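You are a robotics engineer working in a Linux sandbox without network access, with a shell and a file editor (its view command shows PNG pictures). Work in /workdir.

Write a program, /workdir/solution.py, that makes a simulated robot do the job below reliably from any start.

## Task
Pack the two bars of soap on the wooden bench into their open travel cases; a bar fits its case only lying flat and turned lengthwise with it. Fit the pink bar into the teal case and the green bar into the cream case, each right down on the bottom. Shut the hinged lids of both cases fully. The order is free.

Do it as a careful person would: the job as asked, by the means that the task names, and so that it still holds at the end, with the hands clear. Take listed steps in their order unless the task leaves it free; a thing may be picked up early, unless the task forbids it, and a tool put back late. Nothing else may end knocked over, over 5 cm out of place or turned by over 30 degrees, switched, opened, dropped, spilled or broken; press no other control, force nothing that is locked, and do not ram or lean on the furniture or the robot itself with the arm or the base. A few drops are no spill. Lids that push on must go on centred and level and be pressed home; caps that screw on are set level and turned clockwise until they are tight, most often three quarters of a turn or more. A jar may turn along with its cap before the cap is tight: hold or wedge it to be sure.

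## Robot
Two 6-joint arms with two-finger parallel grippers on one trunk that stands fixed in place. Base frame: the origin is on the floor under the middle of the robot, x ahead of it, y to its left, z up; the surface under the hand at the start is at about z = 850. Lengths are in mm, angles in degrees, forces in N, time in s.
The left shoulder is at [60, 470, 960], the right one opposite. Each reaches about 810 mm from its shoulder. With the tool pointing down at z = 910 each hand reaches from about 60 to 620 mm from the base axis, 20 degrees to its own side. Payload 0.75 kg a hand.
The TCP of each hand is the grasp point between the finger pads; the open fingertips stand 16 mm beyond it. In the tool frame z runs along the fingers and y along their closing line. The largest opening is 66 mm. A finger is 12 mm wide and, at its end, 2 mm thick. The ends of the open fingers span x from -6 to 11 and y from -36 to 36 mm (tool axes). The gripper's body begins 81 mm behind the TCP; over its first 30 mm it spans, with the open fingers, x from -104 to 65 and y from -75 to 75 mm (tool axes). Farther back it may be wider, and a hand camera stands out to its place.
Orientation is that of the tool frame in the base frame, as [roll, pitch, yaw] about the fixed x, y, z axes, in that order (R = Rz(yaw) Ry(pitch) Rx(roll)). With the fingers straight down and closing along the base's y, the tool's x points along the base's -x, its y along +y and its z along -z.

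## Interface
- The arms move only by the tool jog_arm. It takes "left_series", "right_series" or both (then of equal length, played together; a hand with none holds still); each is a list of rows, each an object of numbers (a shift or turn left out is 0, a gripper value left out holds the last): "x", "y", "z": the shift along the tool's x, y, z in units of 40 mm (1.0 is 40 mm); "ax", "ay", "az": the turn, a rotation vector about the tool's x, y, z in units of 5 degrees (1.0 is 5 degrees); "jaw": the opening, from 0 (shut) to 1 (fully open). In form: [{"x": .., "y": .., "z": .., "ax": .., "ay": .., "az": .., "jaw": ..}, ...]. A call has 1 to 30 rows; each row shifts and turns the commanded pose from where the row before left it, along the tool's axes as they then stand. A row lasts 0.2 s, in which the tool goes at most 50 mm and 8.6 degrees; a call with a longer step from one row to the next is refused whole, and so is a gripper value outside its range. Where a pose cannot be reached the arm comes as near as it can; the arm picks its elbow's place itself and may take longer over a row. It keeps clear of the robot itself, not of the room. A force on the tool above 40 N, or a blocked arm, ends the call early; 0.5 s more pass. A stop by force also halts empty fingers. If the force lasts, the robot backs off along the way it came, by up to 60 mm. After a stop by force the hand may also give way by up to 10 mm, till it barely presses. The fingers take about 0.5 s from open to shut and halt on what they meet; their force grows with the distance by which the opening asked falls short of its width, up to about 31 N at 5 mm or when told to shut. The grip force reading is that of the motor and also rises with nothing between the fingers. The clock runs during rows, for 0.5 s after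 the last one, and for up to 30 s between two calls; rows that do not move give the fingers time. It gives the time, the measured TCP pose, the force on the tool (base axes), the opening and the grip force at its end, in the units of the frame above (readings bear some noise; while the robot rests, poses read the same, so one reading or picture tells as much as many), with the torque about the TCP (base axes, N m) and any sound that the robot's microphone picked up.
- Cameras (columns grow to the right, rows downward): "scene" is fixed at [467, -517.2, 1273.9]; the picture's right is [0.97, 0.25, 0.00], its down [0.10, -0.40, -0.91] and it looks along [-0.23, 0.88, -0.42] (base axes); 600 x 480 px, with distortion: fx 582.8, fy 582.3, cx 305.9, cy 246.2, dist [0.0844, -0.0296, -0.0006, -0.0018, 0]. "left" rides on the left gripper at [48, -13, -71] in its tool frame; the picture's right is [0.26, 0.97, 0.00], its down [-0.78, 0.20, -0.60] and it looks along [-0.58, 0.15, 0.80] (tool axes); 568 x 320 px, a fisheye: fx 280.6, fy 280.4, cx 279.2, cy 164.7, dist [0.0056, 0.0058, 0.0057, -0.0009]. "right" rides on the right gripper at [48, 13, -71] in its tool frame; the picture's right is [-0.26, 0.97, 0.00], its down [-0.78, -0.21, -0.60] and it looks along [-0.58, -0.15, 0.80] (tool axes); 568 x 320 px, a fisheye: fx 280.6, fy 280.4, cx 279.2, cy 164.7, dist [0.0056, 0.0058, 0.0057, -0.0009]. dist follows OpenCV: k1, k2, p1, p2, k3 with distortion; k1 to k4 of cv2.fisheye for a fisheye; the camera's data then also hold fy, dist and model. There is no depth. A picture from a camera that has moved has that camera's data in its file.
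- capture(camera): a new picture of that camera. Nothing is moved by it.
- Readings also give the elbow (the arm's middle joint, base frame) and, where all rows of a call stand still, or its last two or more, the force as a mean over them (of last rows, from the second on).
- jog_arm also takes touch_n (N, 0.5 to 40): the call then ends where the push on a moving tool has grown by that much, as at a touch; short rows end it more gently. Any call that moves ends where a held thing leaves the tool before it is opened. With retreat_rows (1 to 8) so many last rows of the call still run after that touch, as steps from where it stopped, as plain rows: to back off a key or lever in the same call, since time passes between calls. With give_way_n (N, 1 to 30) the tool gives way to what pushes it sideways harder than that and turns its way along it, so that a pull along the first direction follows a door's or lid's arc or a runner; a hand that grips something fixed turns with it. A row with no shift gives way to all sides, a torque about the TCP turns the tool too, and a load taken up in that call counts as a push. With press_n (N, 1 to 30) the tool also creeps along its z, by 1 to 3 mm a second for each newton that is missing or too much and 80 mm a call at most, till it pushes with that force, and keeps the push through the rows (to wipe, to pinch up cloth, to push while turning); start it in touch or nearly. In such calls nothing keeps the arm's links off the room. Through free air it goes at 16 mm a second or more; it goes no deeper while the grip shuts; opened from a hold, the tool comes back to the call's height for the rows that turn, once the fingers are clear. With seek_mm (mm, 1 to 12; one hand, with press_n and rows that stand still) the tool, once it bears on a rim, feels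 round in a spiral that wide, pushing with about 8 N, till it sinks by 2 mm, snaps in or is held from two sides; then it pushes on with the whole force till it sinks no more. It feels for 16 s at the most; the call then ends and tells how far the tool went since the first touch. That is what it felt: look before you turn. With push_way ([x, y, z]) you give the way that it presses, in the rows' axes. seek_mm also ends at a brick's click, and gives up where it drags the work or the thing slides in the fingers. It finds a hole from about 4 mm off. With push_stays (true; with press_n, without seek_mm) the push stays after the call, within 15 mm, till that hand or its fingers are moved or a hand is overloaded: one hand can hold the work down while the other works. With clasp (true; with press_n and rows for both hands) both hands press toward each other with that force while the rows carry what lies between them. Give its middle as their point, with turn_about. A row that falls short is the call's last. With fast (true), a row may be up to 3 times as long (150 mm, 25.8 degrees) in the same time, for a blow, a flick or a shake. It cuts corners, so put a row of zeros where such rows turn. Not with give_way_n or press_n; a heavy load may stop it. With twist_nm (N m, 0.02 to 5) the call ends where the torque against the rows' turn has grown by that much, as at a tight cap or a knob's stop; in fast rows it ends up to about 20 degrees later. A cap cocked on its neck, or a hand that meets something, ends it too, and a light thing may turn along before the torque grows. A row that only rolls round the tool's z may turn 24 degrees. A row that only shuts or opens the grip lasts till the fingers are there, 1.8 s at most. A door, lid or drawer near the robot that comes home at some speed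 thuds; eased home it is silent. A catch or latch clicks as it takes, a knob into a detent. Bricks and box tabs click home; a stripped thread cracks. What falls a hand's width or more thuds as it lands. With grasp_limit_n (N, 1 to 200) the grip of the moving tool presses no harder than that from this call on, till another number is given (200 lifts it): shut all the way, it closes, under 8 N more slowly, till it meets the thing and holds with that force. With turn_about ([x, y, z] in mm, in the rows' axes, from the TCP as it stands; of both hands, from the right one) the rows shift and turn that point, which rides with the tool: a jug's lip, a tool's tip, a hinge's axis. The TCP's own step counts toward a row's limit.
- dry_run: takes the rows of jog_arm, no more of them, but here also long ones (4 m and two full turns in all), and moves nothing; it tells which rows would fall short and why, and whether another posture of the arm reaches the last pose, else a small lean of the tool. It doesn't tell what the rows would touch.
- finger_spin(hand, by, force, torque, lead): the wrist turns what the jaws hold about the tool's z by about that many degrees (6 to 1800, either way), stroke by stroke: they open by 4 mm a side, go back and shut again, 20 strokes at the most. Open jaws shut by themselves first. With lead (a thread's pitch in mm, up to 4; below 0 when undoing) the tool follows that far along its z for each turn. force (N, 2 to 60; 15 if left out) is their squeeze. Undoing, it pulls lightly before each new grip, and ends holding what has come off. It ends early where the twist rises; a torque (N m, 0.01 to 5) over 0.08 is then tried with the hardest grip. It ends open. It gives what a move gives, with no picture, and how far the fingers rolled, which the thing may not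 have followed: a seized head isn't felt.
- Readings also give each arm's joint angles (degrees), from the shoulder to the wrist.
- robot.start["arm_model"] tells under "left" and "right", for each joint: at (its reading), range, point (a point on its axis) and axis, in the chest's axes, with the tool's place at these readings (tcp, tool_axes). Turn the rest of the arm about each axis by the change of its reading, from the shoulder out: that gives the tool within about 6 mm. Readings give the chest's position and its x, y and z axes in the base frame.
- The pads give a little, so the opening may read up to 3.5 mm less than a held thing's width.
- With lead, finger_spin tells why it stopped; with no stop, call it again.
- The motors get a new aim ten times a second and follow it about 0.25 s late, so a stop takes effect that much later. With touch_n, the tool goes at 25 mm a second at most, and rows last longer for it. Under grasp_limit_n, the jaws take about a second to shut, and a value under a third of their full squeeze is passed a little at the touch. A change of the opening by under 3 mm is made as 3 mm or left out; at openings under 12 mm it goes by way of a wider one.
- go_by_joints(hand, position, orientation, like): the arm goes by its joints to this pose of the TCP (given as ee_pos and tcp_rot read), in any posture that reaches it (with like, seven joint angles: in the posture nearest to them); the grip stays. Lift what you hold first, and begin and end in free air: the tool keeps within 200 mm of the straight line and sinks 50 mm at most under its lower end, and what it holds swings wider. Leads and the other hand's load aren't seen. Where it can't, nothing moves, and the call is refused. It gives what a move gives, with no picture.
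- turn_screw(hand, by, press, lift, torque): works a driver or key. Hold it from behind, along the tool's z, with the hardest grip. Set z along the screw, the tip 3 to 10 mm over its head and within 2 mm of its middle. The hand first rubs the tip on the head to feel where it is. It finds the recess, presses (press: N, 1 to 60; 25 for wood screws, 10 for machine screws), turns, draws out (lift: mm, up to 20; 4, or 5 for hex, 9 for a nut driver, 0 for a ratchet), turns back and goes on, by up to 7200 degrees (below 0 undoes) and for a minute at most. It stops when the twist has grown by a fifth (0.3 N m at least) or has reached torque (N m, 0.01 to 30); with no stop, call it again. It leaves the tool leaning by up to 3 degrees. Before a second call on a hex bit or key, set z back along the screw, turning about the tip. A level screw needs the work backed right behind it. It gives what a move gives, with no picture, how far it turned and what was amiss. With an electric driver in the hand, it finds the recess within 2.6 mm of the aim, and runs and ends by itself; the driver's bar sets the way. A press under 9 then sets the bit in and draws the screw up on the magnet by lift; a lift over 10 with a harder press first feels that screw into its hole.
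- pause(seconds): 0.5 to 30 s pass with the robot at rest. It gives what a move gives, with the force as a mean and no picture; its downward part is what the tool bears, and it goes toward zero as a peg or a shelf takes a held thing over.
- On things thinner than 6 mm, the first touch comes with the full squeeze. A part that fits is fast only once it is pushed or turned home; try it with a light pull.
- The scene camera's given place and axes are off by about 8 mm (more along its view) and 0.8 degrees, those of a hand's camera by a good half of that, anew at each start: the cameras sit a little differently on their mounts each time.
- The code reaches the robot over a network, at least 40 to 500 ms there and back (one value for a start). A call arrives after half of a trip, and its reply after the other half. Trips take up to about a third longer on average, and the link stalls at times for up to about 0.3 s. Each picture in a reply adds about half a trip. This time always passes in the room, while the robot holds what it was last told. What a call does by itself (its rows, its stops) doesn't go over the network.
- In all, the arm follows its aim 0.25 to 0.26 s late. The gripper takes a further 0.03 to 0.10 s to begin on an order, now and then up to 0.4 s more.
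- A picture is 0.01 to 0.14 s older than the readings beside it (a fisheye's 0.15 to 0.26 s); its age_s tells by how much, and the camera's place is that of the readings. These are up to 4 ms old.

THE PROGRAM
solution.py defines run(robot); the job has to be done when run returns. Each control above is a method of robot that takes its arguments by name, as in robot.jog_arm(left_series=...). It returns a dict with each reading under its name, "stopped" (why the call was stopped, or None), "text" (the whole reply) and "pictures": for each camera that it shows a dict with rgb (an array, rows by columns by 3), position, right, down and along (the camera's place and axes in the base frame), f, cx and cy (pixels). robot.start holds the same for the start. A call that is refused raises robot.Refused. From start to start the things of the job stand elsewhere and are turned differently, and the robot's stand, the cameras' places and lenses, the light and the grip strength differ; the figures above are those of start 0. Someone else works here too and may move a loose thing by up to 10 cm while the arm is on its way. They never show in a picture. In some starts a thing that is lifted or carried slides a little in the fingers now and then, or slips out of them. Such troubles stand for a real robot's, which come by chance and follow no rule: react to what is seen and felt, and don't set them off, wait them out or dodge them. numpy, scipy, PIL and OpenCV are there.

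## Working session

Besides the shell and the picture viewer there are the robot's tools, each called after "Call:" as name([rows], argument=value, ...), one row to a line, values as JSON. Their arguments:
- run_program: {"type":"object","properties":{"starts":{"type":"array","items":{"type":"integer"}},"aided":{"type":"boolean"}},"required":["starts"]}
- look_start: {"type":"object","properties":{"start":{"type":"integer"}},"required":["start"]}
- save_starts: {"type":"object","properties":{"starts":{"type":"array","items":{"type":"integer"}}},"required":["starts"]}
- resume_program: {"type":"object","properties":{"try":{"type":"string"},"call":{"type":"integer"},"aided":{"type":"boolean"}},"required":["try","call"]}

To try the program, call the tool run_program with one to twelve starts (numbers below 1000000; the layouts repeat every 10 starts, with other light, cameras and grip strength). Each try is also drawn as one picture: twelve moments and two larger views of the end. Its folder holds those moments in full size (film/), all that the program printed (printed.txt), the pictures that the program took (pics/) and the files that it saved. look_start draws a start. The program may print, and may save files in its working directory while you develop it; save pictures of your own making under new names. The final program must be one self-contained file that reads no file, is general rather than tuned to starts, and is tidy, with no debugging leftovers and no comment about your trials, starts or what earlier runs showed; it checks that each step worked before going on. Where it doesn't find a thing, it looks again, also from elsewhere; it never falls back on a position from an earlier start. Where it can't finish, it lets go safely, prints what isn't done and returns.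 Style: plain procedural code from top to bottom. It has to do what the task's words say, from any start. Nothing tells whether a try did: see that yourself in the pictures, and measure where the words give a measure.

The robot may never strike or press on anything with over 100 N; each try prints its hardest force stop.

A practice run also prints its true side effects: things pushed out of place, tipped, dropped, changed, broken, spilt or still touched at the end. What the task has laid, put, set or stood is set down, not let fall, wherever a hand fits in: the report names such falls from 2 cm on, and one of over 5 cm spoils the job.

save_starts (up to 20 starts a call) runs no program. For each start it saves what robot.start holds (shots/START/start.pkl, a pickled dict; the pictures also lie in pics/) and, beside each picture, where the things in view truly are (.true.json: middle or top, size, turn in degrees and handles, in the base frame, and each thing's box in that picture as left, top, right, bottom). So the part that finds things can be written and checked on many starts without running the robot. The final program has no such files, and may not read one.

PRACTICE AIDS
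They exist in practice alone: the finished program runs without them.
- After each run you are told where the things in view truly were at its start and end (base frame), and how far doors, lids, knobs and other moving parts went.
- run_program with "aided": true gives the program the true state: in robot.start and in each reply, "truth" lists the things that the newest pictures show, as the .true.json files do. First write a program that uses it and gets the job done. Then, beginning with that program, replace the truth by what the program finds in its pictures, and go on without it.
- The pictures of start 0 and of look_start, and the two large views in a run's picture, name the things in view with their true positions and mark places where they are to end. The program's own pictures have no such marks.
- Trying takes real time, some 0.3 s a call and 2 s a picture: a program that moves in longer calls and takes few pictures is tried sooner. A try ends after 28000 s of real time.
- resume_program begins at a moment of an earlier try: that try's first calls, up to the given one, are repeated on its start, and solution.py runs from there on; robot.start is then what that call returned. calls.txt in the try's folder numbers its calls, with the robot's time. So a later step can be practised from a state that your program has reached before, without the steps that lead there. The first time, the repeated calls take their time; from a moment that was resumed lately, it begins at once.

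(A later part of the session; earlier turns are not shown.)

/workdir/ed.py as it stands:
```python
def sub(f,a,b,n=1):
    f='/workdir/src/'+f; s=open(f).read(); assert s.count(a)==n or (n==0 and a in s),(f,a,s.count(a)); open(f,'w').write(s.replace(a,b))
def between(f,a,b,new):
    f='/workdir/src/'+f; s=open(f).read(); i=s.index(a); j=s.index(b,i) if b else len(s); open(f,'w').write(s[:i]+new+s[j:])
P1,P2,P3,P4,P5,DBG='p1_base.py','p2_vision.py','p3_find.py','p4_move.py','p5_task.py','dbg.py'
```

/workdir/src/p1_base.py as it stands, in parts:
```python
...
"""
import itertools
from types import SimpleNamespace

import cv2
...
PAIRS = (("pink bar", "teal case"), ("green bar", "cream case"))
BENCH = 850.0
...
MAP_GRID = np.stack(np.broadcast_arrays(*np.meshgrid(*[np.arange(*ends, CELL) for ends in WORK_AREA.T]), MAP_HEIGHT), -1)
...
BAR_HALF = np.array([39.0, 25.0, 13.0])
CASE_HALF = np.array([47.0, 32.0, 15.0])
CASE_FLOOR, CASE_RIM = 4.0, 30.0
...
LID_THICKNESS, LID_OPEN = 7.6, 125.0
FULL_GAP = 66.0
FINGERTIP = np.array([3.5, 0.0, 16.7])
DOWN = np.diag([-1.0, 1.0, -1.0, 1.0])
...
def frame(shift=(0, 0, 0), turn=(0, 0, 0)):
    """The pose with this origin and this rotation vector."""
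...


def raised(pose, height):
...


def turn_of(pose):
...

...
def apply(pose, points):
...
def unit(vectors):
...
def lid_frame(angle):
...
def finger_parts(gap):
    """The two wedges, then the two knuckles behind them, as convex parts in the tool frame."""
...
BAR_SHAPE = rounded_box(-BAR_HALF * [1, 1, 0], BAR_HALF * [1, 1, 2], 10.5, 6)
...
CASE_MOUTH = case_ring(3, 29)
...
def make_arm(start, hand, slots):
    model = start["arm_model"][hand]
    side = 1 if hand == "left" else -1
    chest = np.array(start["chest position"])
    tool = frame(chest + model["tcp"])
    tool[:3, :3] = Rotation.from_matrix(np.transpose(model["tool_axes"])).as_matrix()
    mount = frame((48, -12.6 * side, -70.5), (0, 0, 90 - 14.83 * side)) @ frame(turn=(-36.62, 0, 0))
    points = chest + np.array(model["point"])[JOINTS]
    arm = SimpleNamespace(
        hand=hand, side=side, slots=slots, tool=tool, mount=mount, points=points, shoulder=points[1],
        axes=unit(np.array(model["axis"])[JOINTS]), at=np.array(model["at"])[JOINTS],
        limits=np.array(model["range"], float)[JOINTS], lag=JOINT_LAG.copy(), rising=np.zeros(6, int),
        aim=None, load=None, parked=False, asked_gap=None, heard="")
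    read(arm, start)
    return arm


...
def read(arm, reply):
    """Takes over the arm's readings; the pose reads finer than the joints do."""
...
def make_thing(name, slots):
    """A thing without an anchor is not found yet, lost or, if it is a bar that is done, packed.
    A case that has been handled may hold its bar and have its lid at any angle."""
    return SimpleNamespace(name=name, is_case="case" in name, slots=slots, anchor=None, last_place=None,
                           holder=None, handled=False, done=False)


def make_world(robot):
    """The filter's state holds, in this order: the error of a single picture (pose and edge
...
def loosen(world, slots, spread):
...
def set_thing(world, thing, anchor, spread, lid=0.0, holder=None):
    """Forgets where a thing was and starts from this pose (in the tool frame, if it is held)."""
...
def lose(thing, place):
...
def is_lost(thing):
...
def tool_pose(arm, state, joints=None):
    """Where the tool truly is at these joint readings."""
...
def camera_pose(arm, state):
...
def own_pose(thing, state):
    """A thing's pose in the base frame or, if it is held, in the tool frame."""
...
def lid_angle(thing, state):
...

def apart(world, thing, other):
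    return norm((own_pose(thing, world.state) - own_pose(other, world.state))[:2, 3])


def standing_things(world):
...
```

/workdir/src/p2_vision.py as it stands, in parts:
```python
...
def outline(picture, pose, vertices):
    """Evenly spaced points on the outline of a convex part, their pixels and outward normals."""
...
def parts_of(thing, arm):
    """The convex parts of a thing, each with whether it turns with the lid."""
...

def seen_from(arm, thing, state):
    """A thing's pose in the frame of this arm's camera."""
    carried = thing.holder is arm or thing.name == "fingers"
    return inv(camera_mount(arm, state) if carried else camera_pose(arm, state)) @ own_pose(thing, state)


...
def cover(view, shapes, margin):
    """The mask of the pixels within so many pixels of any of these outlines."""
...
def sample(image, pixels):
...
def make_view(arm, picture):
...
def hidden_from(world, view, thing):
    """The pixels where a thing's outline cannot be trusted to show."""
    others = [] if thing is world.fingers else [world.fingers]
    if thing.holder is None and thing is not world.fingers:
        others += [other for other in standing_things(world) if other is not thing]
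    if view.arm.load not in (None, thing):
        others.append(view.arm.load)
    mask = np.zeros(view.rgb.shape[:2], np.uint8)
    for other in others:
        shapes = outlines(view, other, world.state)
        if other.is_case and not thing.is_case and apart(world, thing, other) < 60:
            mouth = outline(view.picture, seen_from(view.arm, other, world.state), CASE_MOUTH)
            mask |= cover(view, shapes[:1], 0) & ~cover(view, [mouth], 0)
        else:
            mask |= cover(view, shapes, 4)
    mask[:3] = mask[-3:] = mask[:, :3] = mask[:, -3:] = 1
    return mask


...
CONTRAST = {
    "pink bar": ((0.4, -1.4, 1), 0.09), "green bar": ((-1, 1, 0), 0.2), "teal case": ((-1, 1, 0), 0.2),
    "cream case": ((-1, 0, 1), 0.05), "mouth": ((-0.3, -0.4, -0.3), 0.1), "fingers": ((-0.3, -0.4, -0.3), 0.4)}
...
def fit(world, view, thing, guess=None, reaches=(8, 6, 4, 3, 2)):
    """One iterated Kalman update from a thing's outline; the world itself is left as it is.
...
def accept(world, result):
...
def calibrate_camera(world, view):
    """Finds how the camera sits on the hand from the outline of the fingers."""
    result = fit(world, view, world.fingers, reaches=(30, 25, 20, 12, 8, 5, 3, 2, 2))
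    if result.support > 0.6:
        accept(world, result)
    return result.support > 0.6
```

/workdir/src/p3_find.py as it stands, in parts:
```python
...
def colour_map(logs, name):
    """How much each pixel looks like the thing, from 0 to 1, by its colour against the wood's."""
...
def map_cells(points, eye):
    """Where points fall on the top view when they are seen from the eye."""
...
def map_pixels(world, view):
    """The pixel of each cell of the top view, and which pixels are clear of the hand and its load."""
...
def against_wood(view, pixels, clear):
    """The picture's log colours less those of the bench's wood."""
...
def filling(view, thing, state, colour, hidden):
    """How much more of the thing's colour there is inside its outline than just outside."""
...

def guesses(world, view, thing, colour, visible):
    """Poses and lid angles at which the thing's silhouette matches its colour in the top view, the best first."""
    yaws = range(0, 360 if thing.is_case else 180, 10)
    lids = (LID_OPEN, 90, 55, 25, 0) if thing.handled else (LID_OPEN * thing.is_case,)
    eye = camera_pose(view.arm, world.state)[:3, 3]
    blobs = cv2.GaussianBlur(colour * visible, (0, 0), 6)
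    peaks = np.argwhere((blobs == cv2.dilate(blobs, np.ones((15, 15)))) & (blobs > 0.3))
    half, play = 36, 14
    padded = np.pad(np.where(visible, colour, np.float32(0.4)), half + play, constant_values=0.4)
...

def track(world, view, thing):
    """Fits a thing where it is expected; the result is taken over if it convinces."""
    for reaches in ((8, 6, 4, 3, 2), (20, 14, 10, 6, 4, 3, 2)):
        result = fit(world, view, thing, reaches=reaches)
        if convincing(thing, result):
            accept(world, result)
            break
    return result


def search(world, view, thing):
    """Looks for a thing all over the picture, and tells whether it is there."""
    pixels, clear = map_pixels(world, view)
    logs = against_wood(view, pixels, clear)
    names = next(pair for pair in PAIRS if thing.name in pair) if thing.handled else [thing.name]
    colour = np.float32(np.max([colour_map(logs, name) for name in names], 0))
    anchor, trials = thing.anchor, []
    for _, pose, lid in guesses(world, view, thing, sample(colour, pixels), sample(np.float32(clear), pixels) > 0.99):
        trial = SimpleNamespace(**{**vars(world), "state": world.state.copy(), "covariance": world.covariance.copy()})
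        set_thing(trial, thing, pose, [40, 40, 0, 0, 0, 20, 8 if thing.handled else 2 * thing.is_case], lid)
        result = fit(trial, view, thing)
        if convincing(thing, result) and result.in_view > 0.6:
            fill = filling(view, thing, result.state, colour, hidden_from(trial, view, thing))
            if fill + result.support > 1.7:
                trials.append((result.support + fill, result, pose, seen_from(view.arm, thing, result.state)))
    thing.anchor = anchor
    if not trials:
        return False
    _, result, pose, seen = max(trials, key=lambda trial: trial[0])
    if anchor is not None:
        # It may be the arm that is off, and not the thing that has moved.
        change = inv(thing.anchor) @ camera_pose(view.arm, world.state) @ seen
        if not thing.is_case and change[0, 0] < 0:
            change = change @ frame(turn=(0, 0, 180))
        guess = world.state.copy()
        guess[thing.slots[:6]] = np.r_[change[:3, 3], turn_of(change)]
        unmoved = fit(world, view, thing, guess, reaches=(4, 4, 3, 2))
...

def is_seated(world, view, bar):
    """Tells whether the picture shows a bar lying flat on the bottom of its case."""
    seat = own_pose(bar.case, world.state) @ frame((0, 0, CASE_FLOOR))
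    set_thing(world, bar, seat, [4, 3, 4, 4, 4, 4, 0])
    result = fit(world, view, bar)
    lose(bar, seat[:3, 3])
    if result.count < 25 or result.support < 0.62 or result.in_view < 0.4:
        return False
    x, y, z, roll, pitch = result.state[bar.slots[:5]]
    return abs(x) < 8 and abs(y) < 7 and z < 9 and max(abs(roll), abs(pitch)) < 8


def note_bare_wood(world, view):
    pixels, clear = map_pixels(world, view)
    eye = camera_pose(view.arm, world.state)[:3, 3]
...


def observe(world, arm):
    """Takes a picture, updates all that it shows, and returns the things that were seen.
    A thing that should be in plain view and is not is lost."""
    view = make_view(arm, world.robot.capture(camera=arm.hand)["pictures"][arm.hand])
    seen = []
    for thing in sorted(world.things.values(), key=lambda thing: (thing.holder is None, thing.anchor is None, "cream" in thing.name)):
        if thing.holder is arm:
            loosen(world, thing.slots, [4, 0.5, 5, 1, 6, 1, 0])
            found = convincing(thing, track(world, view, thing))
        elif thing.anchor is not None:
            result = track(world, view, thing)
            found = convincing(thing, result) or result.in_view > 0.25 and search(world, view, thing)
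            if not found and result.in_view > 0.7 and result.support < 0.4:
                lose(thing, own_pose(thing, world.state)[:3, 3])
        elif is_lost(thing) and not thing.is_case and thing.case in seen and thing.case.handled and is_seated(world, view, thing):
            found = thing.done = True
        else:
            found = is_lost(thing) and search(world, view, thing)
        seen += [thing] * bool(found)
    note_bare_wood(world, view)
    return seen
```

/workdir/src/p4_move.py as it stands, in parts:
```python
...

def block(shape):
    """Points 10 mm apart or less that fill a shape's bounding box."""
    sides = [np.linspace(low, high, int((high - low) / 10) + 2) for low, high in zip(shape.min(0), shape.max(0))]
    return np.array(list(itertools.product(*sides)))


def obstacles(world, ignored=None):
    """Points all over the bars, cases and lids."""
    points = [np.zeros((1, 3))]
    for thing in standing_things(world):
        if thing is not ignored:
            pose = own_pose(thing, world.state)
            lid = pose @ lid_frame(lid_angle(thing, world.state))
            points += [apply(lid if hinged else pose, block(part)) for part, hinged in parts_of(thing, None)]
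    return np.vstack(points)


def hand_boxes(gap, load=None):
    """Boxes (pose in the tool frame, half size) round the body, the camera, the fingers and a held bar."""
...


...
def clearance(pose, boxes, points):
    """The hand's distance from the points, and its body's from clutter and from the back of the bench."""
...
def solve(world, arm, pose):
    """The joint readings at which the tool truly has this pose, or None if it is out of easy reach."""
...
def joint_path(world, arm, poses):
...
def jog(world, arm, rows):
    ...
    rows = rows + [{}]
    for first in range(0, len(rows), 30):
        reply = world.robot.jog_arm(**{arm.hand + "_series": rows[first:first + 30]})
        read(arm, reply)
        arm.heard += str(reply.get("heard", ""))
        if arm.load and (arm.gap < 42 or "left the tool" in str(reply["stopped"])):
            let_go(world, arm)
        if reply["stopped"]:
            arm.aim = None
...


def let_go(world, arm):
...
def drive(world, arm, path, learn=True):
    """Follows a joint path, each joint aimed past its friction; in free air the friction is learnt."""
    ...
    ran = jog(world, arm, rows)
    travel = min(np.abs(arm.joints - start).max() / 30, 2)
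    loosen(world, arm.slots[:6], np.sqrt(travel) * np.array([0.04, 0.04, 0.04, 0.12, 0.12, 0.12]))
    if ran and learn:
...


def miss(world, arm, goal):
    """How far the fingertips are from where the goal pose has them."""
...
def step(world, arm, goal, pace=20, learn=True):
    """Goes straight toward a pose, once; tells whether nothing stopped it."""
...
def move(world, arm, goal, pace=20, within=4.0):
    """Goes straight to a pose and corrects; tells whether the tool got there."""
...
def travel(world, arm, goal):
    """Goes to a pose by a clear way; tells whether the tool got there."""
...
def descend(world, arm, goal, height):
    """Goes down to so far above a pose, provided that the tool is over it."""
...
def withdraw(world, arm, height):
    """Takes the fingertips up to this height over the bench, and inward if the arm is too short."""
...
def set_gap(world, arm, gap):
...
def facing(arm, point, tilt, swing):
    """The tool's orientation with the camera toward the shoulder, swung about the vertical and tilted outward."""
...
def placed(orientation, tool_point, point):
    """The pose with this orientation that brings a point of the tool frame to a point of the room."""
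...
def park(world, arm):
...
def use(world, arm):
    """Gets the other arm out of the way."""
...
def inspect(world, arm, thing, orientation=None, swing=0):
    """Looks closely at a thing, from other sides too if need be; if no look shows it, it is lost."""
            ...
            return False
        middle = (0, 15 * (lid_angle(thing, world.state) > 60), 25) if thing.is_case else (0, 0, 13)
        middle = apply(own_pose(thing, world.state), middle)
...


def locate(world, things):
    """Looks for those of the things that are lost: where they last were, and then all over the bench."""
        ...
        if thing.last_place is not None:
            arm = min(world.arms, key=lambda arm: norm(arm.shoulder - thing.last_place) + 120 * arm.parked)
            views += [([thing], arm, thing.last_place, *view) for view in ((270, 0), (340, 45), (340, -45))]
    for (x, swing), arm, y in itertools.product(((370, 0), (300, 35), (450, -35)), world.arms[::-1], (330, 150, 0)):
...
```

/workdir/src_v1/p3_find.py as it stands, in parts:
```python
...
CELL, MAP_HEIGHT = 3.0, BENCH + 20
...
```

```bash
cd /workdir && sed -n '/ place left pink/,/= transfer/p' runs/013_start23/trace.txt | cut -c1-220 | head -40; sed -n '/ place left pink/,/= transfer/p' runs/012_start7/trace.txt | cut -c1-220 | head -22
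```

```text
 place left pink bar [75,35,0]
  travel [398.8  79.6 923. ]y131 -> False miss [ 21.  181.2   0.3] F [  2.5  -1.2 -10.4] #35
  travel [429.1 105.7 923. ]y131 -> True miss [ 1.3  0.6 -4.1] F [-14.2  14.7  -2.9] #36
  obs13 #37 pink  0.79/0.92/0.2 | teal  0.38/0.97/0.9 | cream 0.19/0.82/1.8 held [ 0.1  0.1 -0.1] [-0.1 19.2 -0.4] gap 49.4 lid124.8 lid125.6 
  travel [455.9 128.3 923. ]y131 -> True miss [ 0.6  1.6 -3.7] F [-15.6  11.8  -2.8] #38
  obs14 #39 pink  0.79/0.97/0.2 | teal  0.28/0.96/1.4 | cream 0.25/0.82/1.3 held [ 0.1  0.1 -0.2] [-0.3 19.1 -0.4] gap 49.4 lid124.9 lid125.5 REL est [-0.8  1.7 54.6] true [-0.9  2.1 54. ] dyaw 0
  step [456.  128.4 915.9]y131 -> True miss [1.4 0.7 1.3] F [ 2.5 -2.4  6.4] #40
  obs15 #41 pink  0.79/0.97/0.0 | teal  0.29/0.98/1.0 | cream 0.26/0.82/0.6 held [ 0.1  0.1 -0.2] [-0.2 19.1 -0.4] gap 49.4 lid124.9 lid125.4 REL est [ 0.3  1.4 52.2] true [ 1.3  1.5 51. ] dyaw 0
  step [456.1 128.5 904.9]y131 -> True miss [ 0.6  0.3 -0.8] F [-6.3  6.3  0.2] #42
  obs16 #43 pink  0.78/0.95/0.3 | teal  0.27/0.95/6.9! | no teal  | cream 0.16/0.22/4.0! held [ 0.3  0.1 -0.2] [-0.1 19.2 -0.2] gap 49.4  REL est [ 0.   0.6 39.2] true [-1.4 -0.1 36. ] dyaw 0
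 = place None
 step [456.7 128.8 923. ]y131 -> True miss [-0.9 -0.3  0.2] F [ -1.4   1.6 -10.5] #44
 place left pink bar [60,0]
  travel [410.7  89.3 922.9]y131 -> False miss [45.1 39.2  0.3] F [ -1.4   1.6 -10.5] #44
  travel [456.2 128.4 922.9]y131 -> True miss [-1.   1.6  0.3] F [ 18.2 -15.6  -1.9] #45
  obs17 #46 pink  0.79/0.96/0.2 | teal  0.26/0.95/1.4 | cream 0.29/0.81/0.6 held [ 0.1  0.1 -0.2] [-0.  19.1 -0.4] gap 49.4 lid124.9 lid125.4 REL est [-1.8  0.2 58.1] true [-0.8  0.6 57. ] dyaw 0
  step [456.1 128.6 915.9]y131 -> True miss [-0.5  0.7  0.8] F [-2.1  3.   3.6] #47
  obs18 #48 pink  0.79/0.98/0.0 | teal  0.28/0.98/0.8 | cream 0.24/0.83/0.6 held [ 0.1  0.1 -0.1] [-0.  19.1 -0.4] gap 49.4 lid124.9 lid125.3 REL est [-0.8  0.2 51.8] true [-0.8  0.6 51. ] dyaw 0
  step [456.1 128.7 905. ]y131 -> True miss [ 0.5 -0.6  2.4] F [ 2.8 -1.7  5.6] #49
  obs19 #50 pink  0.79/0.97/0.2 | teal  0.27/1.00/1.2 | cream 0.18/0.81/0.5 held [ 0.2  0.1 -0.3] [-0.1 19.3 -0.3] gap 49.4 lid124.9 lid125.3 REL est [ 0.6  0.  42.6] true [ 1.4  0.1 42. ] dyaw 0
  step [456.1 128.7 896.9]y131 -> True miss [ 1.  -1.2  0.6] F [ 1.7 -1.8  5.1] #51
  obs20 #52 pink  0.78/0.91/0.2 | teal  0.31/0.98/0.9 | cream 0.14/0.84/0.2 held [ 0.2  0.  -0.2] [-0.3 19.5 -0.2] gap 49.4 lid124.9 lid125.3 REL est [ 1.5 -0.1 32.6] true [ 1.4  0.1 32. ] dyaw 0
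  release left
   set_gap left 55.0 -> None gap 53.4
   set_gap left 51.0 -> None gap 49.9
  = release True
 = place None
 step [457.  127.5 921.9]y131 -> True miss [-0.8 -0.  -1.5] F [ -0.8   0.6 -10.6] #55
 set_gap left 66.0 -> None gap 66.0
 step [457.3 127.  971.9]y131 -> True miss [-0.5 -0.7  1.7] F [-1.6  0.7 -9.5] #57
 travel [416.7 182.6 954.6]y131 -> True miss [-1.   0.3  1.3] F [ 16.1 -12.7   0.1] #58
 obs21 #59 teal  0.85/0.91/1.4 | green 0.30/0.00/0.0! | no green | cream 0.12/0.71/1.2 | SEATED True 0.70/0.96/0.4 [-0.7 -0.2  0.7  0.3 -0.2 -1. ]  lid127.1 lid125.3 TRUE lid127.7 lid125.3 [461.0, 125.0, 865.0] y-50 [438
= transfer None
 place left pink bar [75,35,0]
  travel [321.6 142.7 922.1]y-148 -> True miss [ 0.3  0.2 -1.9] F [-9.8 15.  -3.2] #30
  obs11 #31 pink  0.82/1.00/0.3 | teal  0.29/0.89/2.5 held [-0.2  0.1 -0.7] [-0.2  0.7  0. ] gap 49.4 lid124.9 
  travel [342.3 108.8 922. ]y-148 -> True miss [-0.3 -0.2 -0.5] F [-10.9  16.9  -3.6] #32
  obs12 #33 pink  0.83/1.00/0.1 | teal  0.24/0.95/2.1 held [-0.1  0.1 -0.7] [-0.2  0.6 -0. ] gap 49.4 lid124.9 
  travel [360.2  79.2 922. ]y-148 -> True miss [-1.5 -0.1 -0.4] F [-12.5  18.5  -4.3] #34
  obs13 #35 pink  0.83/1.00/0.3 | teal  0.33/0.77/5.0! | no teal  held [-0.1  0.  -0.8] [0.  0.8 0. ] gap 49.4  REL est [ 1.3 -0.7 57.7] true [-0.9  0.5 54. ] dyaw 0
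 = place None
 step [358.8  79.2 922.2]y-148 -> True miss [-0.4 -0.8 -0.6] F [-6.7 10.7 -2. ] #36
 place left pink bar [60,0]
  travel [328.8 130.3 921.9]y-148 -> True miss [ 1.4  1.5 -0.2] F [ 12.3 -17.1  -1.4] #37
  obs14 #38 pink  0.82/1.00/0.1 | teal  0.21/0.98/1.3 held [-0.1  0.1 -0.8] [-0.1  0.7  0.1] gap 49.4 lid124.9 
  travel [360.2  79.2 922. ]y-148 -> True miss [-0.1  0.9 -0. ] F [-12.6  17.4  -5.1] #39
  obs15 #40 pink  0.83/1.00/0.2 | teal  0.33/0.87/4.9 held [-0.1  0.1 -0.8] [ 0.1  0.8 -0. ] gap 49.4 lid124.9 REL est [-2.2  0.3 56.5] true [-3.1  0.7 55. ] dyaw 0
  step [360.7  79.2 915. ]y-148 -> True miss [-0.3  0.  -0.8] F [ 4.  -3.6  6.1] #41
  obs16 #42 pink  0.83/1.00/0.3 | teal  0.30/0.87/0.9 held [-0.1  0.1 -0.8] [ 0.1  0.7 -0.1] gap 49.4 lid124.8 REL est [ 0.2 -0.2 50.1] true [ 0.  0. 49.] dyaw 0
  step [360.9  79.1 904. ]y-148 -> True miss [-0.4 -0.8  0. ] F [ 2.6 -1.8  6.5] #43
  obs17 #44 pink  0.83/1.00/0.3 | teal  0.27/0.89/1.0 held [-0.1  0.  -0.8] [ 0.1  0.7 -0.1] gap 49.4 lid124.7 REL est [ 0.7  0.5 40. ] true [ 0.5  0.9 39. ] dyaw 0
  step [361.   79.  896.7]y-148 -> True miss [ 0.  -0.5 -0. ] F [ 2.4 -4.6  5. ] #45
  obs18 #46 pink  0.83/0.99/0.5 | teal  0.25/0.87/1.4 held [-0.1  0.1 -0.9] [ 0.2  0.9 -0.1] gap 49.4 lid124.8 REL est [ 0.2  0.4 32.9] true [ 0.  0. 32.] dyaw 0
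  release left
   set_gap left 55.0 -> None gap 53.4
```

```bash
cd /workdir && rm -rf src_v2 && cp -r src src_v2 && python3 - <<'E'
from ed import *
# ---- base
sub(P1,'''    """A thing without an anchor is not found yet, lost or, if it is a bar that is done, packed.
    A case that has been handled may hold its bar and have its lid at any angle."""''',
'''    """A thing without an anchor is not found yet, lost or, if it is a bar that is done, packed.
    Once handled, a bar may lie anyhow, and a case may hold its bar and have its lid at any angle."""''')
sub(P1,'''aim=None, load=None, parked=False, asked_gap=None, heard="")''','''aim=None, load=None, parked=False, calibrated=False, asked_gap=None, heard="")''')
sub(P1,'''def apart(world, thing, other):''','''def place_of(world, thing):
    return own_pose(thing, world.state)[:3, 3]


def apart(world, thing, other):''')
sub(P1,'''    return norm((own_pose(thing, world.state) - own_pose(other, world.state))[:2, 3])''','''    return norm((place_of(world, thing) - place_of(world, other))[:2])''')
# ---- vision
sub(P2,'''"green bar": ((-1, 1, 0), 0.2)''','''"green bar": ((-0.8, 1.2, -0.3), 0.1)''')
sub(P2,'''        if other.is_case and not thing.is_case and apart(world, thing, other) < 60:
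            mouth = outline(view.picture, seen_from(view.arm, other, world.state), CASE_MOUTH)
            mask |= cover(view, shapes[:1], 0) & ~cover(view, [mouth], 0)
        else:
            mask |= cover(view, shapes, 4)
''','''        if other.is_case and not thing.is_case and apart(world, thing, other) < 80:
            # Only a bar below the rim is hidden by the wall, and only a lid seen from outside hides it.
            pose = seen_from(view.arm, other, world.state)
            if apart(world, thing, other) < 20 and apply(own_pose(thing, world.state), BAR_MIDDLE)[2] < BENCH + 24:
                mask |= cover(view, shapes[:1], 0) & ~cover(view, [outline(view.picture, pose, CASE_MOUTH)], 0)
            if inv(pose @ lid_frame(lid_angle(other, world.state)))[2, 3] > 0:
                mask |= cover(view, shapes[1:], 2)
        else:
            mask |= cover(view, shapes, 4)
''')
sub(P1,'''CASE_HALF = np.array([47.0, 32.0, 15.0])''','''BAR_MIDDLE = BAR_HALF * [0, 0, 1]
CASE_HALF = np.array([47.0, 32.0, 15.0])''')
sub(P2,'''    result = fit(world, view, world.fingers, reaches=(30, 25, 20, 12, 8, 5, 3, 2, 2))
    if result.support > 0.6:
        accept(world, result)
    return result.support > 0.6
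''','''    result = fit(world, view, world.fingers, reaches=(30, 25, 20, 12, 8, 5, 3, 2, 2))
    view.arm.calibrated = result.support > 0.6
    if view.arm.calibrated:
        accept(world, result)
''')
# ---- finding
between(P3,'def guesses(','def track(','''def postures(thing):
    """The ways in which a thing may stand: its pose over a spot of the bench, and its lid's angle."""
    if thing.is_case:
        return [(np.eye(4), lid) for lid in ((LID_OPEN, 90, 55, 25, 0) if thing.handled else (LID_OPEN,))]
    rests = [(13, 0, 0)] + [(26, 0, 20), (26, 0, -20), (27, 30, 0), (27, -30, 0), (25, 90, 0), (43, 0, 0)] * thing.handled
    return [(frame((0, 0, height), (roll, pitch, 0)) @ frame(-BAR_MIDDLE), 0) for height, roll, pitch in rests]


def guesses(world, view, thing, posture, lid, colour, visible):
    """The poses at which a thing's silhouette matches its colour in the top view best."""
    eye = camera_pose(view.arm, world.state)[:3, 3]
    blobs = cv2.GaussianBlur(colour * visible, (0, 0), 6)
    peaks = np.argwhere((blobs == cv2.dilate(blobs, np.ones((15, 15)))) & (blobs > 0.3))
    half, play = 36, 14
    padded = np.pad(np.where(visible, colour, np.float32(0.4)), half + play, constant_values=0.4)
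    found = []
    for row, column in sorted(peaks, key=lambda peak: -blobs[tuple(peak)])[:12]:
        patch = padded[row:row + 2 * (half + play) + 1, column:column + 2 * (half + play) + 1]
        place = np.r_[MAP_GRID[row, column, :2], BENCH]
        if thing.anchor is not None and norm(place - place_of(world, thing)) > 170:
            continue
        for yaw in range(0, 360 if thing.is_case else 180, 10):
            pose = frame(place, (0, 0, yaw)) @ posture
            shapes = [map_cells(points, eye) for points in placed_parts(thing, pose, lid)]
            middle = np.vstack(shapes).mean(0)
            inside = np.zeros((2 * half + 1,) * 2, np.uint8)
            for shape in shapes:
                cv2.fillConvexPoly(inside, cv2.convexHull(np.int32(np.round(shape - middle + half))), 1)
            around = cv2.dilate(inside, cv2.getStructuringElement(cv2.MORPH_ELLIPSE, (9, 9))) - inside
            template = np.float32(inside / inside.sum() - around / max(around.sum(), 1))
            _, score, _, best = cv2.minMaxLoc(cv2.matchTemplate(patch, template, cv2.TM_CCORR))
            pose[:2, 3] += CELL * (np.array(best) - play + [column, row] - middle)
            found.append((score, pose))
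    distinct = []
    for score, pose in sorted(found, key=lambda guess: -guess[0]):
        alike = [norm((pose - other)[:3, 3]) < 15 and norm(turn_of(inv(other) @ pose)) < 25 for other in distinct]
        if score > 0.3 and len(distinct) < (3 if thing.handled else 5) and not any(alike):
            distinct.append(pose)
    return distinct


def convincing(thing, result):
    return (result.count >= 25 and result.support > (0.53 if thing.is_case else 0.7)
            and result.surprise < min(4 + result.count / 25, 8))


''')
sub(P2,'''def seen_from(arm, thing, state):''','''def placed_parts(thing, pose, lid):
    return [apply(pose @ lid_frame(lid) if hinged else pose, part) for part, hinged in parts_of(thing, None)]


def seen_from(arm, thing, state):''')
between(P3,'def search(','    thing.anchor = anchor\n','''def search(world, view, thing):
    """Looks for a thing all over the picture, and tells whether it is there."""
    pixels, clear = map_pixels(world, view)
    logs = against_wood(view, pixels, clear)
    names = next(pair for pair in PAIRS if thing.name in pair) if thing.is_case and thing.handled else [thing.name]
    colour = np.float32(np.max([colour_map(logs, name) for name in names], 0))
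    top_view = sample(colour, pixels), sample(np.float32(clear), pixels) > 0.99
    starts = [(pose, lid) for posture, lid in postures(thing) for pose in guesses(world, view, thing, posture, lid, *top_view)]
    free = 5 * (thing.handled and not thing.is_case)
    anchor, trials = thing.anchor, []
    for pose, lid in starts:
        trial = SimpleNamespace(**{**vars(world), "state": world.state.copy(), "covariance": world.covariance.copy()})
        set_thing(trial, thing, pose, [40, 40, free, free, free, 20, thing.is_case * (8 if thing.handled else 2)], lid)
        result = fit(trial, view, thing)
        if convincing(thing, result) and result.in_view > 0.6:
            fill = filling(view, thing, result.state, colour, hidden_from(trial, view, thing))
            if fill + result.support > 1.7:
                trials.append((result.support + fill, result, pose, seen_from(view.arm, thing, result.state)))
''')
between(P3,'def is_seated(','def note_bare_wood(','')
between(P3,'def observe(',None,'''def observe(world, arm):
    """Takes a picture, updates all that it shows, and returns the things that were seen.
    A thing that should be in plain view and is not is lost."""
    view = make_view(arm, world.robot.capture(camera=arm.hand)["pictures"][arm.hand])
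    if not arm.calibrated and arm.gap > FULL_GAP - 2:
        calibrate_camera(world, view)
    seen = []
    # What is harder to make out comes later, when more of what might mislead is accounted for.
    for thing in sorted(world.things.values(), key=lambda thing: (
            thing.holder is None, thing.anchor is None, thing.handled and not thing.is_case, "cream" in thing.name)):
        if thing.holder is arm:
            loosen(world, thing.slots, [4, 0.5, 5, 1, 6, 1, 0])
            found = convincing(thing, track(world, view, thing))
        elif thing.anchor is not None:
            result = track(world, view, thing)
            found = convincing(thing, result) or result.in_view > 0.25 and search(world, view, thing)
            if not found and result.in_view > 0.7 and result.support < 0.4:
                lose(thing, place_of(world, thing))
        else:
            found = is_lost(thing) and search(world, view, thing)
        seen += [thing] * bool(found)
    note_bare_wood(world, view)
    return seen
''')
E
sed -n '/^def search/,/^def note_bare/p' src/p3_find.py
```

```text
def search(world, view, thing):
    """Looks for a thing all over the picture, and tells whether it is there."""
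    pixels, clear = map_pixels(world, view)
    logs = against_wood(view, pixels, clear)
    names = next(pair for pair in PAIRS if thing.name in pair) if thing.is_case and thing.handled else [thing.name]
    colour = np.float32(np.max([colour_map(logs, name) for name in names], 0))
    top_view = sample(colour, pixels), sample(np.float32(clear), pixels) > 0.99
    starts = [(pose, lid) for posture, lid in postures(thing) for pose in guesses(world, view, thing, posture, lid, *top_view)]
    free = 5 * (thing.handled and not thing.is_case)
    anchor, trials = thing.anchor, []
    for pose, lid in starts:
        trial = SimpleNamespace(**{**vars(world), "state": world.state.copy(), "covariance": world.covariance.copy()})
        set_thing(trial, thing, pose, [40, 40, free, free, free, 20, thing.is_case * (8 if thing.handled else 2)], lid)
        result = fit(trial, view, thing)
        if convincing(thing, result) and result.in_view > 0.6:
            fill = filling(view, thing, result.state, colour, hidden_from(trial, view, thing))
            if fill + result.support > 1.7:
                trials.append((result.support + fill, result, pose, seen_from(view.arm, thing, result.state)))
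    thing.anchor = anchor
    if not trials:
        return False
    _, result, pose, seen = max(trials, key=lambda trial: trial[0])
    if anchor is not None:
        # It may be the arm that is off, and not the thing that has moved.
        change = inv(thing.anchor) @ camera_pose(view.arm, world.state) @ seen
        if not thing.is_case and change[0, 0] < 0:
            change = change @ frame(turn=(0, 0, 180))
        guess = world.state.copy()
        guess[thing.slots[:6]] = np.r_[change[:3, 3], turn_of(change)]
        unmoved = fit(world, view, thing, guess, reaches=(4, 4, 3, 2))
        if convincing(thing, unmoved) and unmoved.surprise < 3.5:
            accept(world, unmoved)
            return True
    thing.anchor = pose
    accept(world, result)
    return True


def note_bare_wood(world, view):
```

```bash
cd /workdir && python3 - <<'E'
from ed import *
between(P2,'''        if other.is_case and not thing.is_case and apart(world, thing, other) < 80:''','''        else:
            mask |= cover(view, shapes, 4)''','''        if other.is_case and not thing.is_case and apart(world, thing, other) < 60:
            # A bar in or on a case shows through its mouth, and in front of the inside of its lid.
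            pose = seen_from(view.arm, other, world.state)
            mask |= cover(view, shapes[:1], 0) & ~cover(view, [outline(view.picture, pose, CASE_MOUTH)], 0)
            if inv(pose @ lid_frame(lid_angle(other, world.state)))[2, 3] > 0:
                mask |= cover(view, shapes[1:], 2)
''')
sub(P3,'''    free = 5 * (thing.handled and not thing.is_case)
''','''    spread = [40, 40, 0, 0, 0, 20, 2 * thing.is_case]
    if thing.handled:
        spread = [40, 40, 0, 0, 0, 20, 8] if thing.is_case else [10, 10, 10, 8, 8, 8, 0]
''')
sub(P3,'''set_thing(trial, thing, pose, [40, 40, free, free, free, 20, thing.is_case * (8 if thing.handled else 2)], lid)''','''set_thing(trial, thing, pose, spread, lid)''')
# ---- moving
between(P4,'def block(','def hand_boxes(','''def block(shape):
    """Points 10 mm apart or less that fill a shape's bounding box."""
    sides = [np.linspace(low, high, int((high - low) / 10) + 2) for low, high in zip(shape.min(0), shape.max(0))]
    return np.array(list(itertools.product(*sides)))


def body_of(world, thing):
    """Points all over a bar, or a case and its lid."""
    pose = own_pose(thing, world.state)
    lid = pose @ lid_frame(lid_angle(thing, world.state))
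    return np.vstack([apply(lid if hinged else pose, block(part)) for part, hinged in parts_of(thing, None)])


def obstacles(world, ignored=None):
    return np.vstack([np.zeros(3)] + [body_of(world, thing) for thing in standing_things(world) if thing is not ignored])


''')
sub(P4,'''        reply = world.robot.jog_arm(**{arm.hand + "_series": rows[first:first + 30]})
        read(arm, reply)''','''        try:
            reply = world.robot.jog_arm(**{arm.hand + "_series": rows[first:first + 30]})
        except world.robot.Refused:
            arm.aim = None
            return False
        read(arm, reply)''')
sub(P4,'''    travel = min(np.abs(arm.joints - start).max() / 30, 2)
    loosen(world, arm.slots[:6], np.sqrt(travel) * np.array([0.04, 0.04, 0.04, 0.12, 0.12, 0.12]))''',
'''    swing = min(0.2 + np.abs(arm.joints - start).max() / 30, 2)
    loosen(world, arm.slots[:6], np.sqrt(swing) * np.array([0.04, 0.04, 0.04, 0.12, 0.12, 0.12]))''')
sub(P4,'''        middle = (0, 15 * (lid_angle(thing, world.state) > 60), 25) if thing.is_case else (0, 0, 13)''','''        middle = (0, 15 * (lid_angle(thing, world.state) > 60), 25) if thing.is_case else BAR_MIDDLE''')
sub(P4,'''def locate(world, things):''','''def nearest_arm(world, point):
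    return min(world.arms, key=lambda arm: norm(arm.shoulder - point) + 120 * arm.parked)


def locate(world, things):''')
sub(P4,'''            arm = min(world.arms, key=lambda arm: norm(arm.shoulder - thing.last_place) + 120 * arm.parked)
''','''            arm = nearest_arm(world, thing.last_place)
''')
E
cat > src/p5_task.py <<'E'


# ---------------------------------------------------------------- moving a bar

CARRY_HEIGHT = 45.0
GRIP_DEPTH = 14.0
PITCHES = range(0, 40, 5)


def strain(world, arm, poses, boxes, points):
    """How awkward these poses are for an arm; infinite if it cannot take them or is not clear."""
    cost = 0.0
    for pose in poses:
        joints = solve(world, arm, pose)
        room = -1 if joints is None else clearance(pose, boxes, points)
        if room < 3:
            return np.inf
        stretch = norm(apply(pose, (0, 0, -200)) - arm.shoulder)
        cost = max(cost, max(stretch - 580, 0) + max(15 - room, 0) + 0.1 * max(abs(joints[5]) - 60, 0))
    return cost


def cheapest(options):
    return min((option for option in options if np.isfinite(option.cost)), key=lambda option: option.cost, default=None)


def with_tips_at(pose, height):
    """The same pose with the lowest corner of the fingers at this height."""
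    return raised(pose, height - apply(pose, np.vstack(finger_parts(2 * BAR_HALF[1])))[:, 2].min())


def grip_pose(pitch):
    """The tool's pose in the frame of a bar that it holds across its width."""
    return with_tips_at(DOWN @ frame(turn=(0, -pitch, 0)) @ frame(-FINGERTIP), 2 * BAR_HALF[2] - GRIP_DEPTH)


def best_grip(world, arm, bar, lying, pitch):
    """The best way to hold a bar that lies at this pose, by its middle if there is room, or None."""
    boxes, points = hand_boxes(FULL_GAP), obstacles(world, bar)
    for shifts in ((0,), (-20, 20)):
        grips = [frame((shift, 0, 0), (0, 0, turn)) @ grip_pose(pitch) for shift in shifts for turn in (0, 180)]
        costs = [strain(world, arm, [lying @ grip, raised(lying @ grip, CARRY_HEIGHT)], boxes, points) for grip in grips]
        if np.isfinite(min(costs)):
            return SimpleNamespace(cost=min(costs) + 2 * max(shifts), grip=grips[np.argmin(costs)])
    return None


def drop_pose(world, case, held, way):
    """The tool's pose with the held bar in the mouth of a case. The fingers stay just over the rim:
    between the bar and the walls they would wedge and lift the case."""
    pose = own_pose(case, world.state) @ frame(BAR_MIDDLE) @ way @ inv(held @ frame(BAR_MIDDLE))
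    return with_tips_at(pose, BENCH + CASE_RIM + 2.5)


def over(pose, held, height=CARRY_HEIGHT):
    """The same pose with the held bar so high over the bench."""
    return raised(pose, BENCH + height - apply(pose @ held, BAR_SHAPE)[:, 2].min())


def best_drop(world, arm, case, held):
    """The best way to bring a held bar into a case, level or with one end a little ahead, or None."""
    boxes, points = hand_boxes(2 * BAR_HALF[1]), obstacles(world, case)
    options = []
    for turn, slope in itertools.product((0, 180), (0, 5, -5, 10, -10)):
        way = frame(turn=(0, 0, turn)) @ frame(turn=(0, slope, 0))
        pose = drop_pose(world, case, held, way)
        cost = strain(world, arm, [pose, over(pose, held)], boxes, points) + 4 * abs(slope)
        options.append(SimpleNamespace(cost=cost, way=way, pose=pose))
    return cheapest(options)


def plans_for(world, case):
    """The arms and pitches of the grip with which a bar can be put into this case."""
    drops = [(arm, pitch, best_drop(world, arm, case, inv(grip_pose(pitch)))) for arm in world.arms for pitch in PITCHES]
    return [SimpleNamespace(cost=drop.cost + 0.6 * pitch, arm=arm, pitch=pitch, drop=drop) for arm, pitch, drop in drops if drop]


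def best_plan(world, bar, lying, plans):
    """The best of these plans for a bar that lies at this pose, with its grip, or None."""
    grips = [(plan, best_grip(world, plan.arm, bar, lying, plan.pitch)) for plan in plans]
    return cheapest(SimpleNamespace(**{**vars(plan), "cost": plan.cost + grip.cost, "grip": grip.grip})
                    for plan, grip in grips if grip)


def pick(world, arm, bar, grip):
    """Takes a bar up to carrying height; tells whether it is seen in the hand there."""
    anchor = bar.anchor
    if anchor is None or not inspect(world, arm, bar, own_pose(bar, world.state) @ grip):
        return False
    if bar.anchor is not anchor or not travel(world, arm, raised(own_pose(bar, world.state) @ grip, CARRY_HEIGHT)):
        return False
    for height in (28, 12, 0):
        if bar not in observe(world, arm) or not descend(world, arm, own_pose(bar, world.state) @ grip, height):
            return False
    grasp = tool_pose(arm, world.state)
    held = inv(grasp) @ own_pose(bar, world.state)
    held[1, 3] = 0
    set_thing(world, bar, held, [2, 1, 2, 2, 3, 3, 0], holder=arm)
    arm.load, bar.handled = bar, True
    set_gap(world, arm, 0)
    if arm.load and arm.gap > 2 * BAR_HALF[1] + 2:
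        let_go(world, arm)
    if arm.load:
        step(world, arm, over(grasp, held, max(CARRY_HEIGHT, place_of(world, bar)[2] * 0)), pace=12)
    return bool(arm.load) and bar in observe(world, arm)


def release(world, arm):
    """Opens the fingers over the rim; if the walls stop them, they let off and try again higher up."""
    let_go(world, arm)
    for _ in range(3):
        set_gap(world, arm, 58)
        if arm.gap > 56.5:
            break
        set_gap(world, arm, arm.gap - 3)
        step(world, arm, raised(tool_pose(arm, world.state), 5), pace=6)


def place(world, arm, bar, approach):
    """Carries the held bar to its case, looking from so far ahead of it, and sets it in.
    It keeps the bar if it loses sight of either of them."""
    case, seen = bar.case, []
    for ahead in approach:
        held = arm.load and own_pose(bar, world.state)
        drop = arm.load and not is_lost(case) and best_drop(world, arm, case, held)
        if not drop:
            return
        arrived = travel(world, arm, frame(-ahead * own_pose(case, world.state)[:3, 1]) @ over(drop.pose, held))
        seen = observe(world, arm) if arrived else []
        if arrived and case not in seen:
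            return
    for underside in (CASE_RIM + 8, CASE_RIM - 3, 0, 0):
        if not arm.load or case not in seen or bar not in seen:
            return
        pose = drop_pose(world, case, own_pose(bar, world.state), drop.way)
        height = (over(pose, own_pose(bar, world.state), underside) - pose)[2, 3]
        if height <= 0 and norm(miss(world, arm, pose)) < 2.5:
            break
        if not descend(world, arm, pose, max(height, 0)):
            return
        seen = observe(world, arm)
    if arm.load and not is_lost(case):
        release(world, arm)
        loosen(world, case.slots, [2, 2, 0, 0, 0, 2, 2])
        set_thing(world, bar, own_pose(case, world.state) @ frame((0, 0, CASE_FLOOR)), [4, 3, 4, 4, 4, 4, 0])


def bare_spots(world, point):
    """Poses for a bar on bare wood and well clear of the other things, the nearest to a point first."""
    bare = cv2.blur(world.bare, (41, 41), borderType=cv2.BORDER_CONSTANT)[::10, ::10] > 0.9
    things = obstacles(world)[:, :2]
    places = [place for place in MAP_GRID[::10, ::10][bare][:, :2] if norm(things - place, axis=1).min() > 65]
    places.sort(key=lambda place: norm(place - point[:2]))
    return [frame((*place, BENCH), (0, 0, yaw)) for place in places for yaw in (0, 45, 90, 135)]


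def lay_down(world, arm, pitch):
    """Lays the held bar on bare wood, if possible where an arm that reaches its case can take it."""
    bar = arm.load
    plans = [] if is_lost(bar.case) else plans_for(world, bar.case)
    for useful, spot in itertools.product((True, False), bare_spots(world, tool_pose(arm, world.state)[:3, 3])):
        grip = arm.load and best_grip(world, arm, bar, spot, pitch)
        if grip and (not useful or best_plan(world, bar, spot, plans)):
            held = own_pose(bar, world.state)
            if any(travel(world, arm, over(spot @ frame(turn=(0, 0, turn)) @ inv(held), held)) for turn in (0, 180)):
                break
    for height in (10, 0):
        observe(world, arm)
        if arm.load:
            step(world, arm, over(tool_pose(arm, world.state), own_pose(bar, world.state), height), pace=8)
    if arm.load:
        let_go(world, arm)
        set_gap(world, arm, FULL_GAP)


def transfer(world, bar):
    """One try at getting a bar into its case or, if no one arm can do that, nearer to it.
    Tells whether the bar could be gripped as it lay."""
    case, lying = bar.case, own_pose(bar, world.state)
    relays = [SimpleNamespace(cost=0.6 * pitch, arm=arm, pitch=pitch, drop=None) for arm in world.arms for pitch in PITCHES]
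    level = abs(lying[2, 1]) < np.sin(np.radians(10))
    plan = level and (best_plan(world, bar, lying, plans_for(world, case)) or best_plan(world, bar, lying, relays))
    if not plan or not use(world, plan.arm):
        return False
    arm, anchor = plan.arm, case.anchor
    if plan.drop:
        inspect(world, arm, case, plan.drop.pose)
    if case.anchor is anchor and pick(world, arm, bar, plan.grip) and plan.drop:
        case.handled = True
        for approach in ((75, 35, 0), (60, 0), (90, 45, 0)):
            if arm.load:
                place(world, arm, bar, approach)
            if arm.load:
                step(world, arm, over(tool_pose(arm, world.state), own_pose(bar, world.state)), pace=12)
    if arm.load:
        lay_down(world, arm, plan.pitch)
    withdraw(world, arm, 55)
    set_gap(world, arm, FULL_GAP)
    withdraw(world, arm, 105)
    return True


def look_over(world, bar):
    """Finds out from two sides how a bar has come to lie."""
    for swing in (25, -25):
        if locate(world, [bar.case, bar]):
            arm = nearest_arm(world, place_of(world, bar))
            if use(world, arm):
                inspect(world, arm, bar, swing=swing)


def is_seated(world, bar):
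    """Tells whether a bar lies flat and lengthwise on the bottom of its case."""
    if bar.anchor is None or bar.case.anchor is None:
        return bar.done
    pose = inv(own_pose(bar.case, world.state) @ frame((0, 0, CASE_FLOOR))) @ own_pose(bar, world.state)
    return np.all(np.abs(pose[:3, 3]) < (9, 8, 7)) and np.all(np.abs(np.diag(pose)) > np.cos(np.radians(10)))


# ---------------------------------------------------------------- pushing with the shut fingers

def finger_front(orientation, way, height):
    """How far the shut fingers stand out along a level way at this height over their tips."""
    corners = apply(orientation, np.array(finger_parts(0)[:2]) - FINGERTIP)
    tips, roots = corners[:, :4].reshape(-1, 3), corners[:, 4:].reshape(-1, 3)
    part = np.maximum((height - tips[:, 2]) / (roots[:, 2] - tips[:, 2]), 0)
    return np.max((tips + part[:, None] * (roots - tips)) @ way)


def best_stroke(world, thing, way, stroke):
    """The arm and the orientation that suit a push on a thing along a level way best, or None.
    For an orientation, stroke gives the tool's poses: over the start, at the start, and onward."""
    boxes, points, body = hand_boxes(0), obstacles(world, thing), body_of(world, thing)
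    options = []
    for arm, tilt, swing in itertools.product(world.arms, range(0, 60, 10), (0, 45, -45, 90, -90)):
        orientation = facing(arm, place_of(world, thing), tilt, swing)
        poses = stroke(orientation)
        overhang = -np.degrees(np.arcsin(orientation[:3, 2] @ way))
        cost = 0.3 * tilt + 0.5 * max(overhang, 0) + 0.05 * abs(swing) + 8 * arm.parked
        cost += max(20 - clearance(poses[1], boxes[:2], body), 0) + strain(world, arm, poses[:2] + poses[3::4], boxes, points)
        options.append(SimpleNamespace(cost=cost, arm=arm, orientation=orientation, stroke=stroke))
    return cheapest(options)


def begin_stroke(world, thing, plan):
    """Brings the shut fingers to the start of a stroke; tells whether the thing is still where it was."""
    arm, anchor = plan.arm, thing.anchor
    if not inspect(world, arm, thing, plan.orientation) or thing.anchor is not anchor:
        return False
    set_gap(world, arm, 0)
    if not travel(world, arm, plan.stroke(plan.orientation)[0]):
        return False
    observe(world, arm)
    return thing.anchor is anchor and move(world, arm, plan.stroke(plan.orientation)[1], pace=12, within=3)


def run_stroke(world, plan):
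    path = joint_path(world, plan.arm, plan.stroke(plan.orientation)[2:])
    return bool(path) and drive(world, plan.arm, path, learn=False)


def end_stroke(world, plan, shift):
    """Draws the fingers back along themselves and by this shift, and opens them."""
    step(world, plan.arm, frame(shift - 40 * plan.orientation[:3, 2]) @ tool_pose(plan.arm, world.state))
    set_gap(world, plan.arm, FULL_GAP)


def bar_stroke(world, bar, way, orientation):
    """Tool poses that bring the shut fingers down beside a bar and push it just under its top."""
    shape = apply(own_pose(bar, world.state), BAR_SHAPE)
    touch = shape.mean(0)
    touch += way * (np.min((shape - touch) @ way) - finger_front(orientation, way, 10))
    touch[2] = shape[:, 2].max() - 8
    tips = [touch + way * along for along in range(-8, 42, 4)]
    return [placed(orientation, FINGERTIP, tip) for tip in [tips[0] - 35 * orientation[:3, 2]] + tips]


def nudge(world, bar):
    """Pushes a bar that cannot be gripped: down from what it leans on, off its edge, or else lengthwise."""
    along, _, up = own_pose(bar, world.state)[:3, :3].T
    ways = [up, -up] if abs(up[2]) < 0.3 else [up * np.sign(up[2])] if abs(up[2]) < 0.99 else [along, -along]
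    ways = [unit(way * [1, 1, 0]) for way in ways]
    plan = cheapest(filter(None, (best_stroke(world, bar, way, partial(bar_stroke, world, bar, way)) for way in ways)))
    if plan and use(world, plan.arm):
        if begin_stroke(world, bar, plan):
            run_stroke(world, plan)
            bar.handled = True
            lose(bar, np.r_[tool_pose(plan.arm, world.state)[:2, 3], BENCH])
        end_stroke(world, plan, np.zeros(3))


def lid_stroke(world, case, end, orientation):
    """Tool poses that bring the shut fingers down behind the lid and then turn it to the end angle.
    While the lid leans back they rise faster than its tab, for a level push would jam it."""
    pose, start, tips = own_pose(case, world.state), lid_angle(case, world.state), []
    for angle in np.linspace(start, end, 14):
        tip, tab = apply(lid_frame(angle), [(0, -55, LID_THICKNESS), (0, -73, 4.7)])
        tip[2] -= np.interp(angle, [90, LID_OPEN], [0, 20])
        tip[1] = max(tip[1] + 4 * np.sin(np.radians(angle)), tab[1] + finger_front(orientation, -pose[:3, 1], tab[2] - tip[2]))
        tips.append(tip)
    ready = apply(pose, tips[0] + apply(frame(turn=(-min(start, 90), 0, 0)), (0, 0, 7)))
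    above = ready - orientation[:3, 2] * (50 if start > 100 else 30)
    return [placed(orientation, FINGERTIP, tip) for tip in [above, ready, *apply(pose, tips)]]


def shut(world, bar):
    """One stroke on the lid over a seated bar: an open lid is first stood up, and then pressed shut."""
    case = bar.case
    end, back = 80 * (lid_angle(case, world.state) > 100), own_pose(case, world.state)[:3, 1]
    plan = best_stroke(world, case, -back, partial(lid_stroke, world, case, end))
    if not plan or not use(world, plan.arm):
        return
    arm = plan.arm
    if begin_stroke(world, case, plan) and is_seated(world, bar):
        bar.anchor, bar.done, arm.heard = None, True, ""
        home = plan.stroke(plan.orientation)[-1]
        pressed = run_stroke(world, plan) and end == 0
        for depth in (3, 7, 12):
            if pressed and "click" not in arm.heard:
                step(world, arm, raised(home, -depth), pace=6, learn=False)
        world.state[case.slots[6]] = end
        loosen(world, case.slots, [3, 3, 0, 0, 0, 3, 8])
    end_stroke(world, plan, back * (10 if end else 0))
    if end == 0 and all(inspect(world, arm, case, swing=swing) for swing in (30, -30)):
        case.done = bar.done and lid_angle(case, world.state) < 2.5


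# ---------------------------------------------------------------- the job

def run(robot):
    world = make_world(robot)
    for arm in world.arms:
        calibrate_camera(world, make_view(arm, robot.start["pictures"][arm.hand]))
    locate(world, list(world.things.values()))
    pairs = [(world.things[bar], world.things[case]) for bar, case in PAIRS]
    for bar, case in 2 * pairs:
        for _ in range(8):
            if case.done or not locate(world, [case, bar]):
                break
            if is_seated(world, bar):
                shut(world, bar)
                continue
            if not transfer(world, bar):
                nudge(world, bar)
            look_over(world, bar)
    for arm in world.arms:
        park(world, arm)
    for bar, case in pairs:
        if not is_seated(world, bar):
            print(f"Not done: the {bar.name} is not in the {case.name}.")
        if not case.done:
            print(f"Not done: the {case.name} is not shut.")
E
python3 - <<'E'
import sys; sys.path.insert(0,'/workdir')
from ed import *
sub(P1,'import itertools\n','import itertools\nfrom functools import partial\n')
sub(P5,'''        step(world, arm, over(grasp, held, max(CARRY_HEIGHT, place_of(world, bar)[2] * 0)), pace=12)''','''        step(world, arm, over(grasp, held), pace=12)''')
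E
```

```text
(no output)
```

```bash
cd /workdir && wc -l src/*.py && grep -n "^def " src/p5_task.py | cut -c1-90 && grep -n "partial" src/p1_base.py && grep -n "over(grasp" src/p5_task.py && python3 -c "import dev"
```

```text
   95 src/dbg.py
  250 src/p1_base.py
  205 src/p2_vision.py
  177 src/p3_find.py
  302 src/p4_move.py
  352 src/p5_task.py
 1381 total
10:def strain(world, arm, poses, boxes, points):
23:def cheapest(options):
27:def with_tips_at(pose, height):
32:def grip_pose(pitch):
37:def best_grip(world, arm, bar, lying, pitch):
48:def drop_pose(world, case, held, way):
55:def over(pose, held, height=CARRY_HEIGHT):
60:def best_drop(world, arm, case, held):
72:def plans_for(world, case):
78:def best_plan(world, bar, lying, plans):
85:def pick(world, arm, bar, grip):
108:def release(world, arm):
119:def place(world, arm, bar, approach):
148:def bare_spots(world, point):
157:def lay_down(world, arm, pitch):
176:def transfer(world, bar):
203:def look_over(world, bar):
212:def is_seated(world, bar):
222:def finger_front(orientation, way, height):
230:def best_stroke(world, thing, way, stroke):
245:def begin_stroke(world, thing, plan):
257:def run_stroke(world, plan):
262:def end_stroke(world, plan, shift):
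268:def bar_stroke(world, bar, way, orientation):
278:def nudge(world, bar):
292:def lid_stroke(world, case, end, orientation):
306:def shut(world, bar):
330:def run(robot):
9:from functools import partial
104:        step(world, arm, over(grasp, held), pace=12)
```

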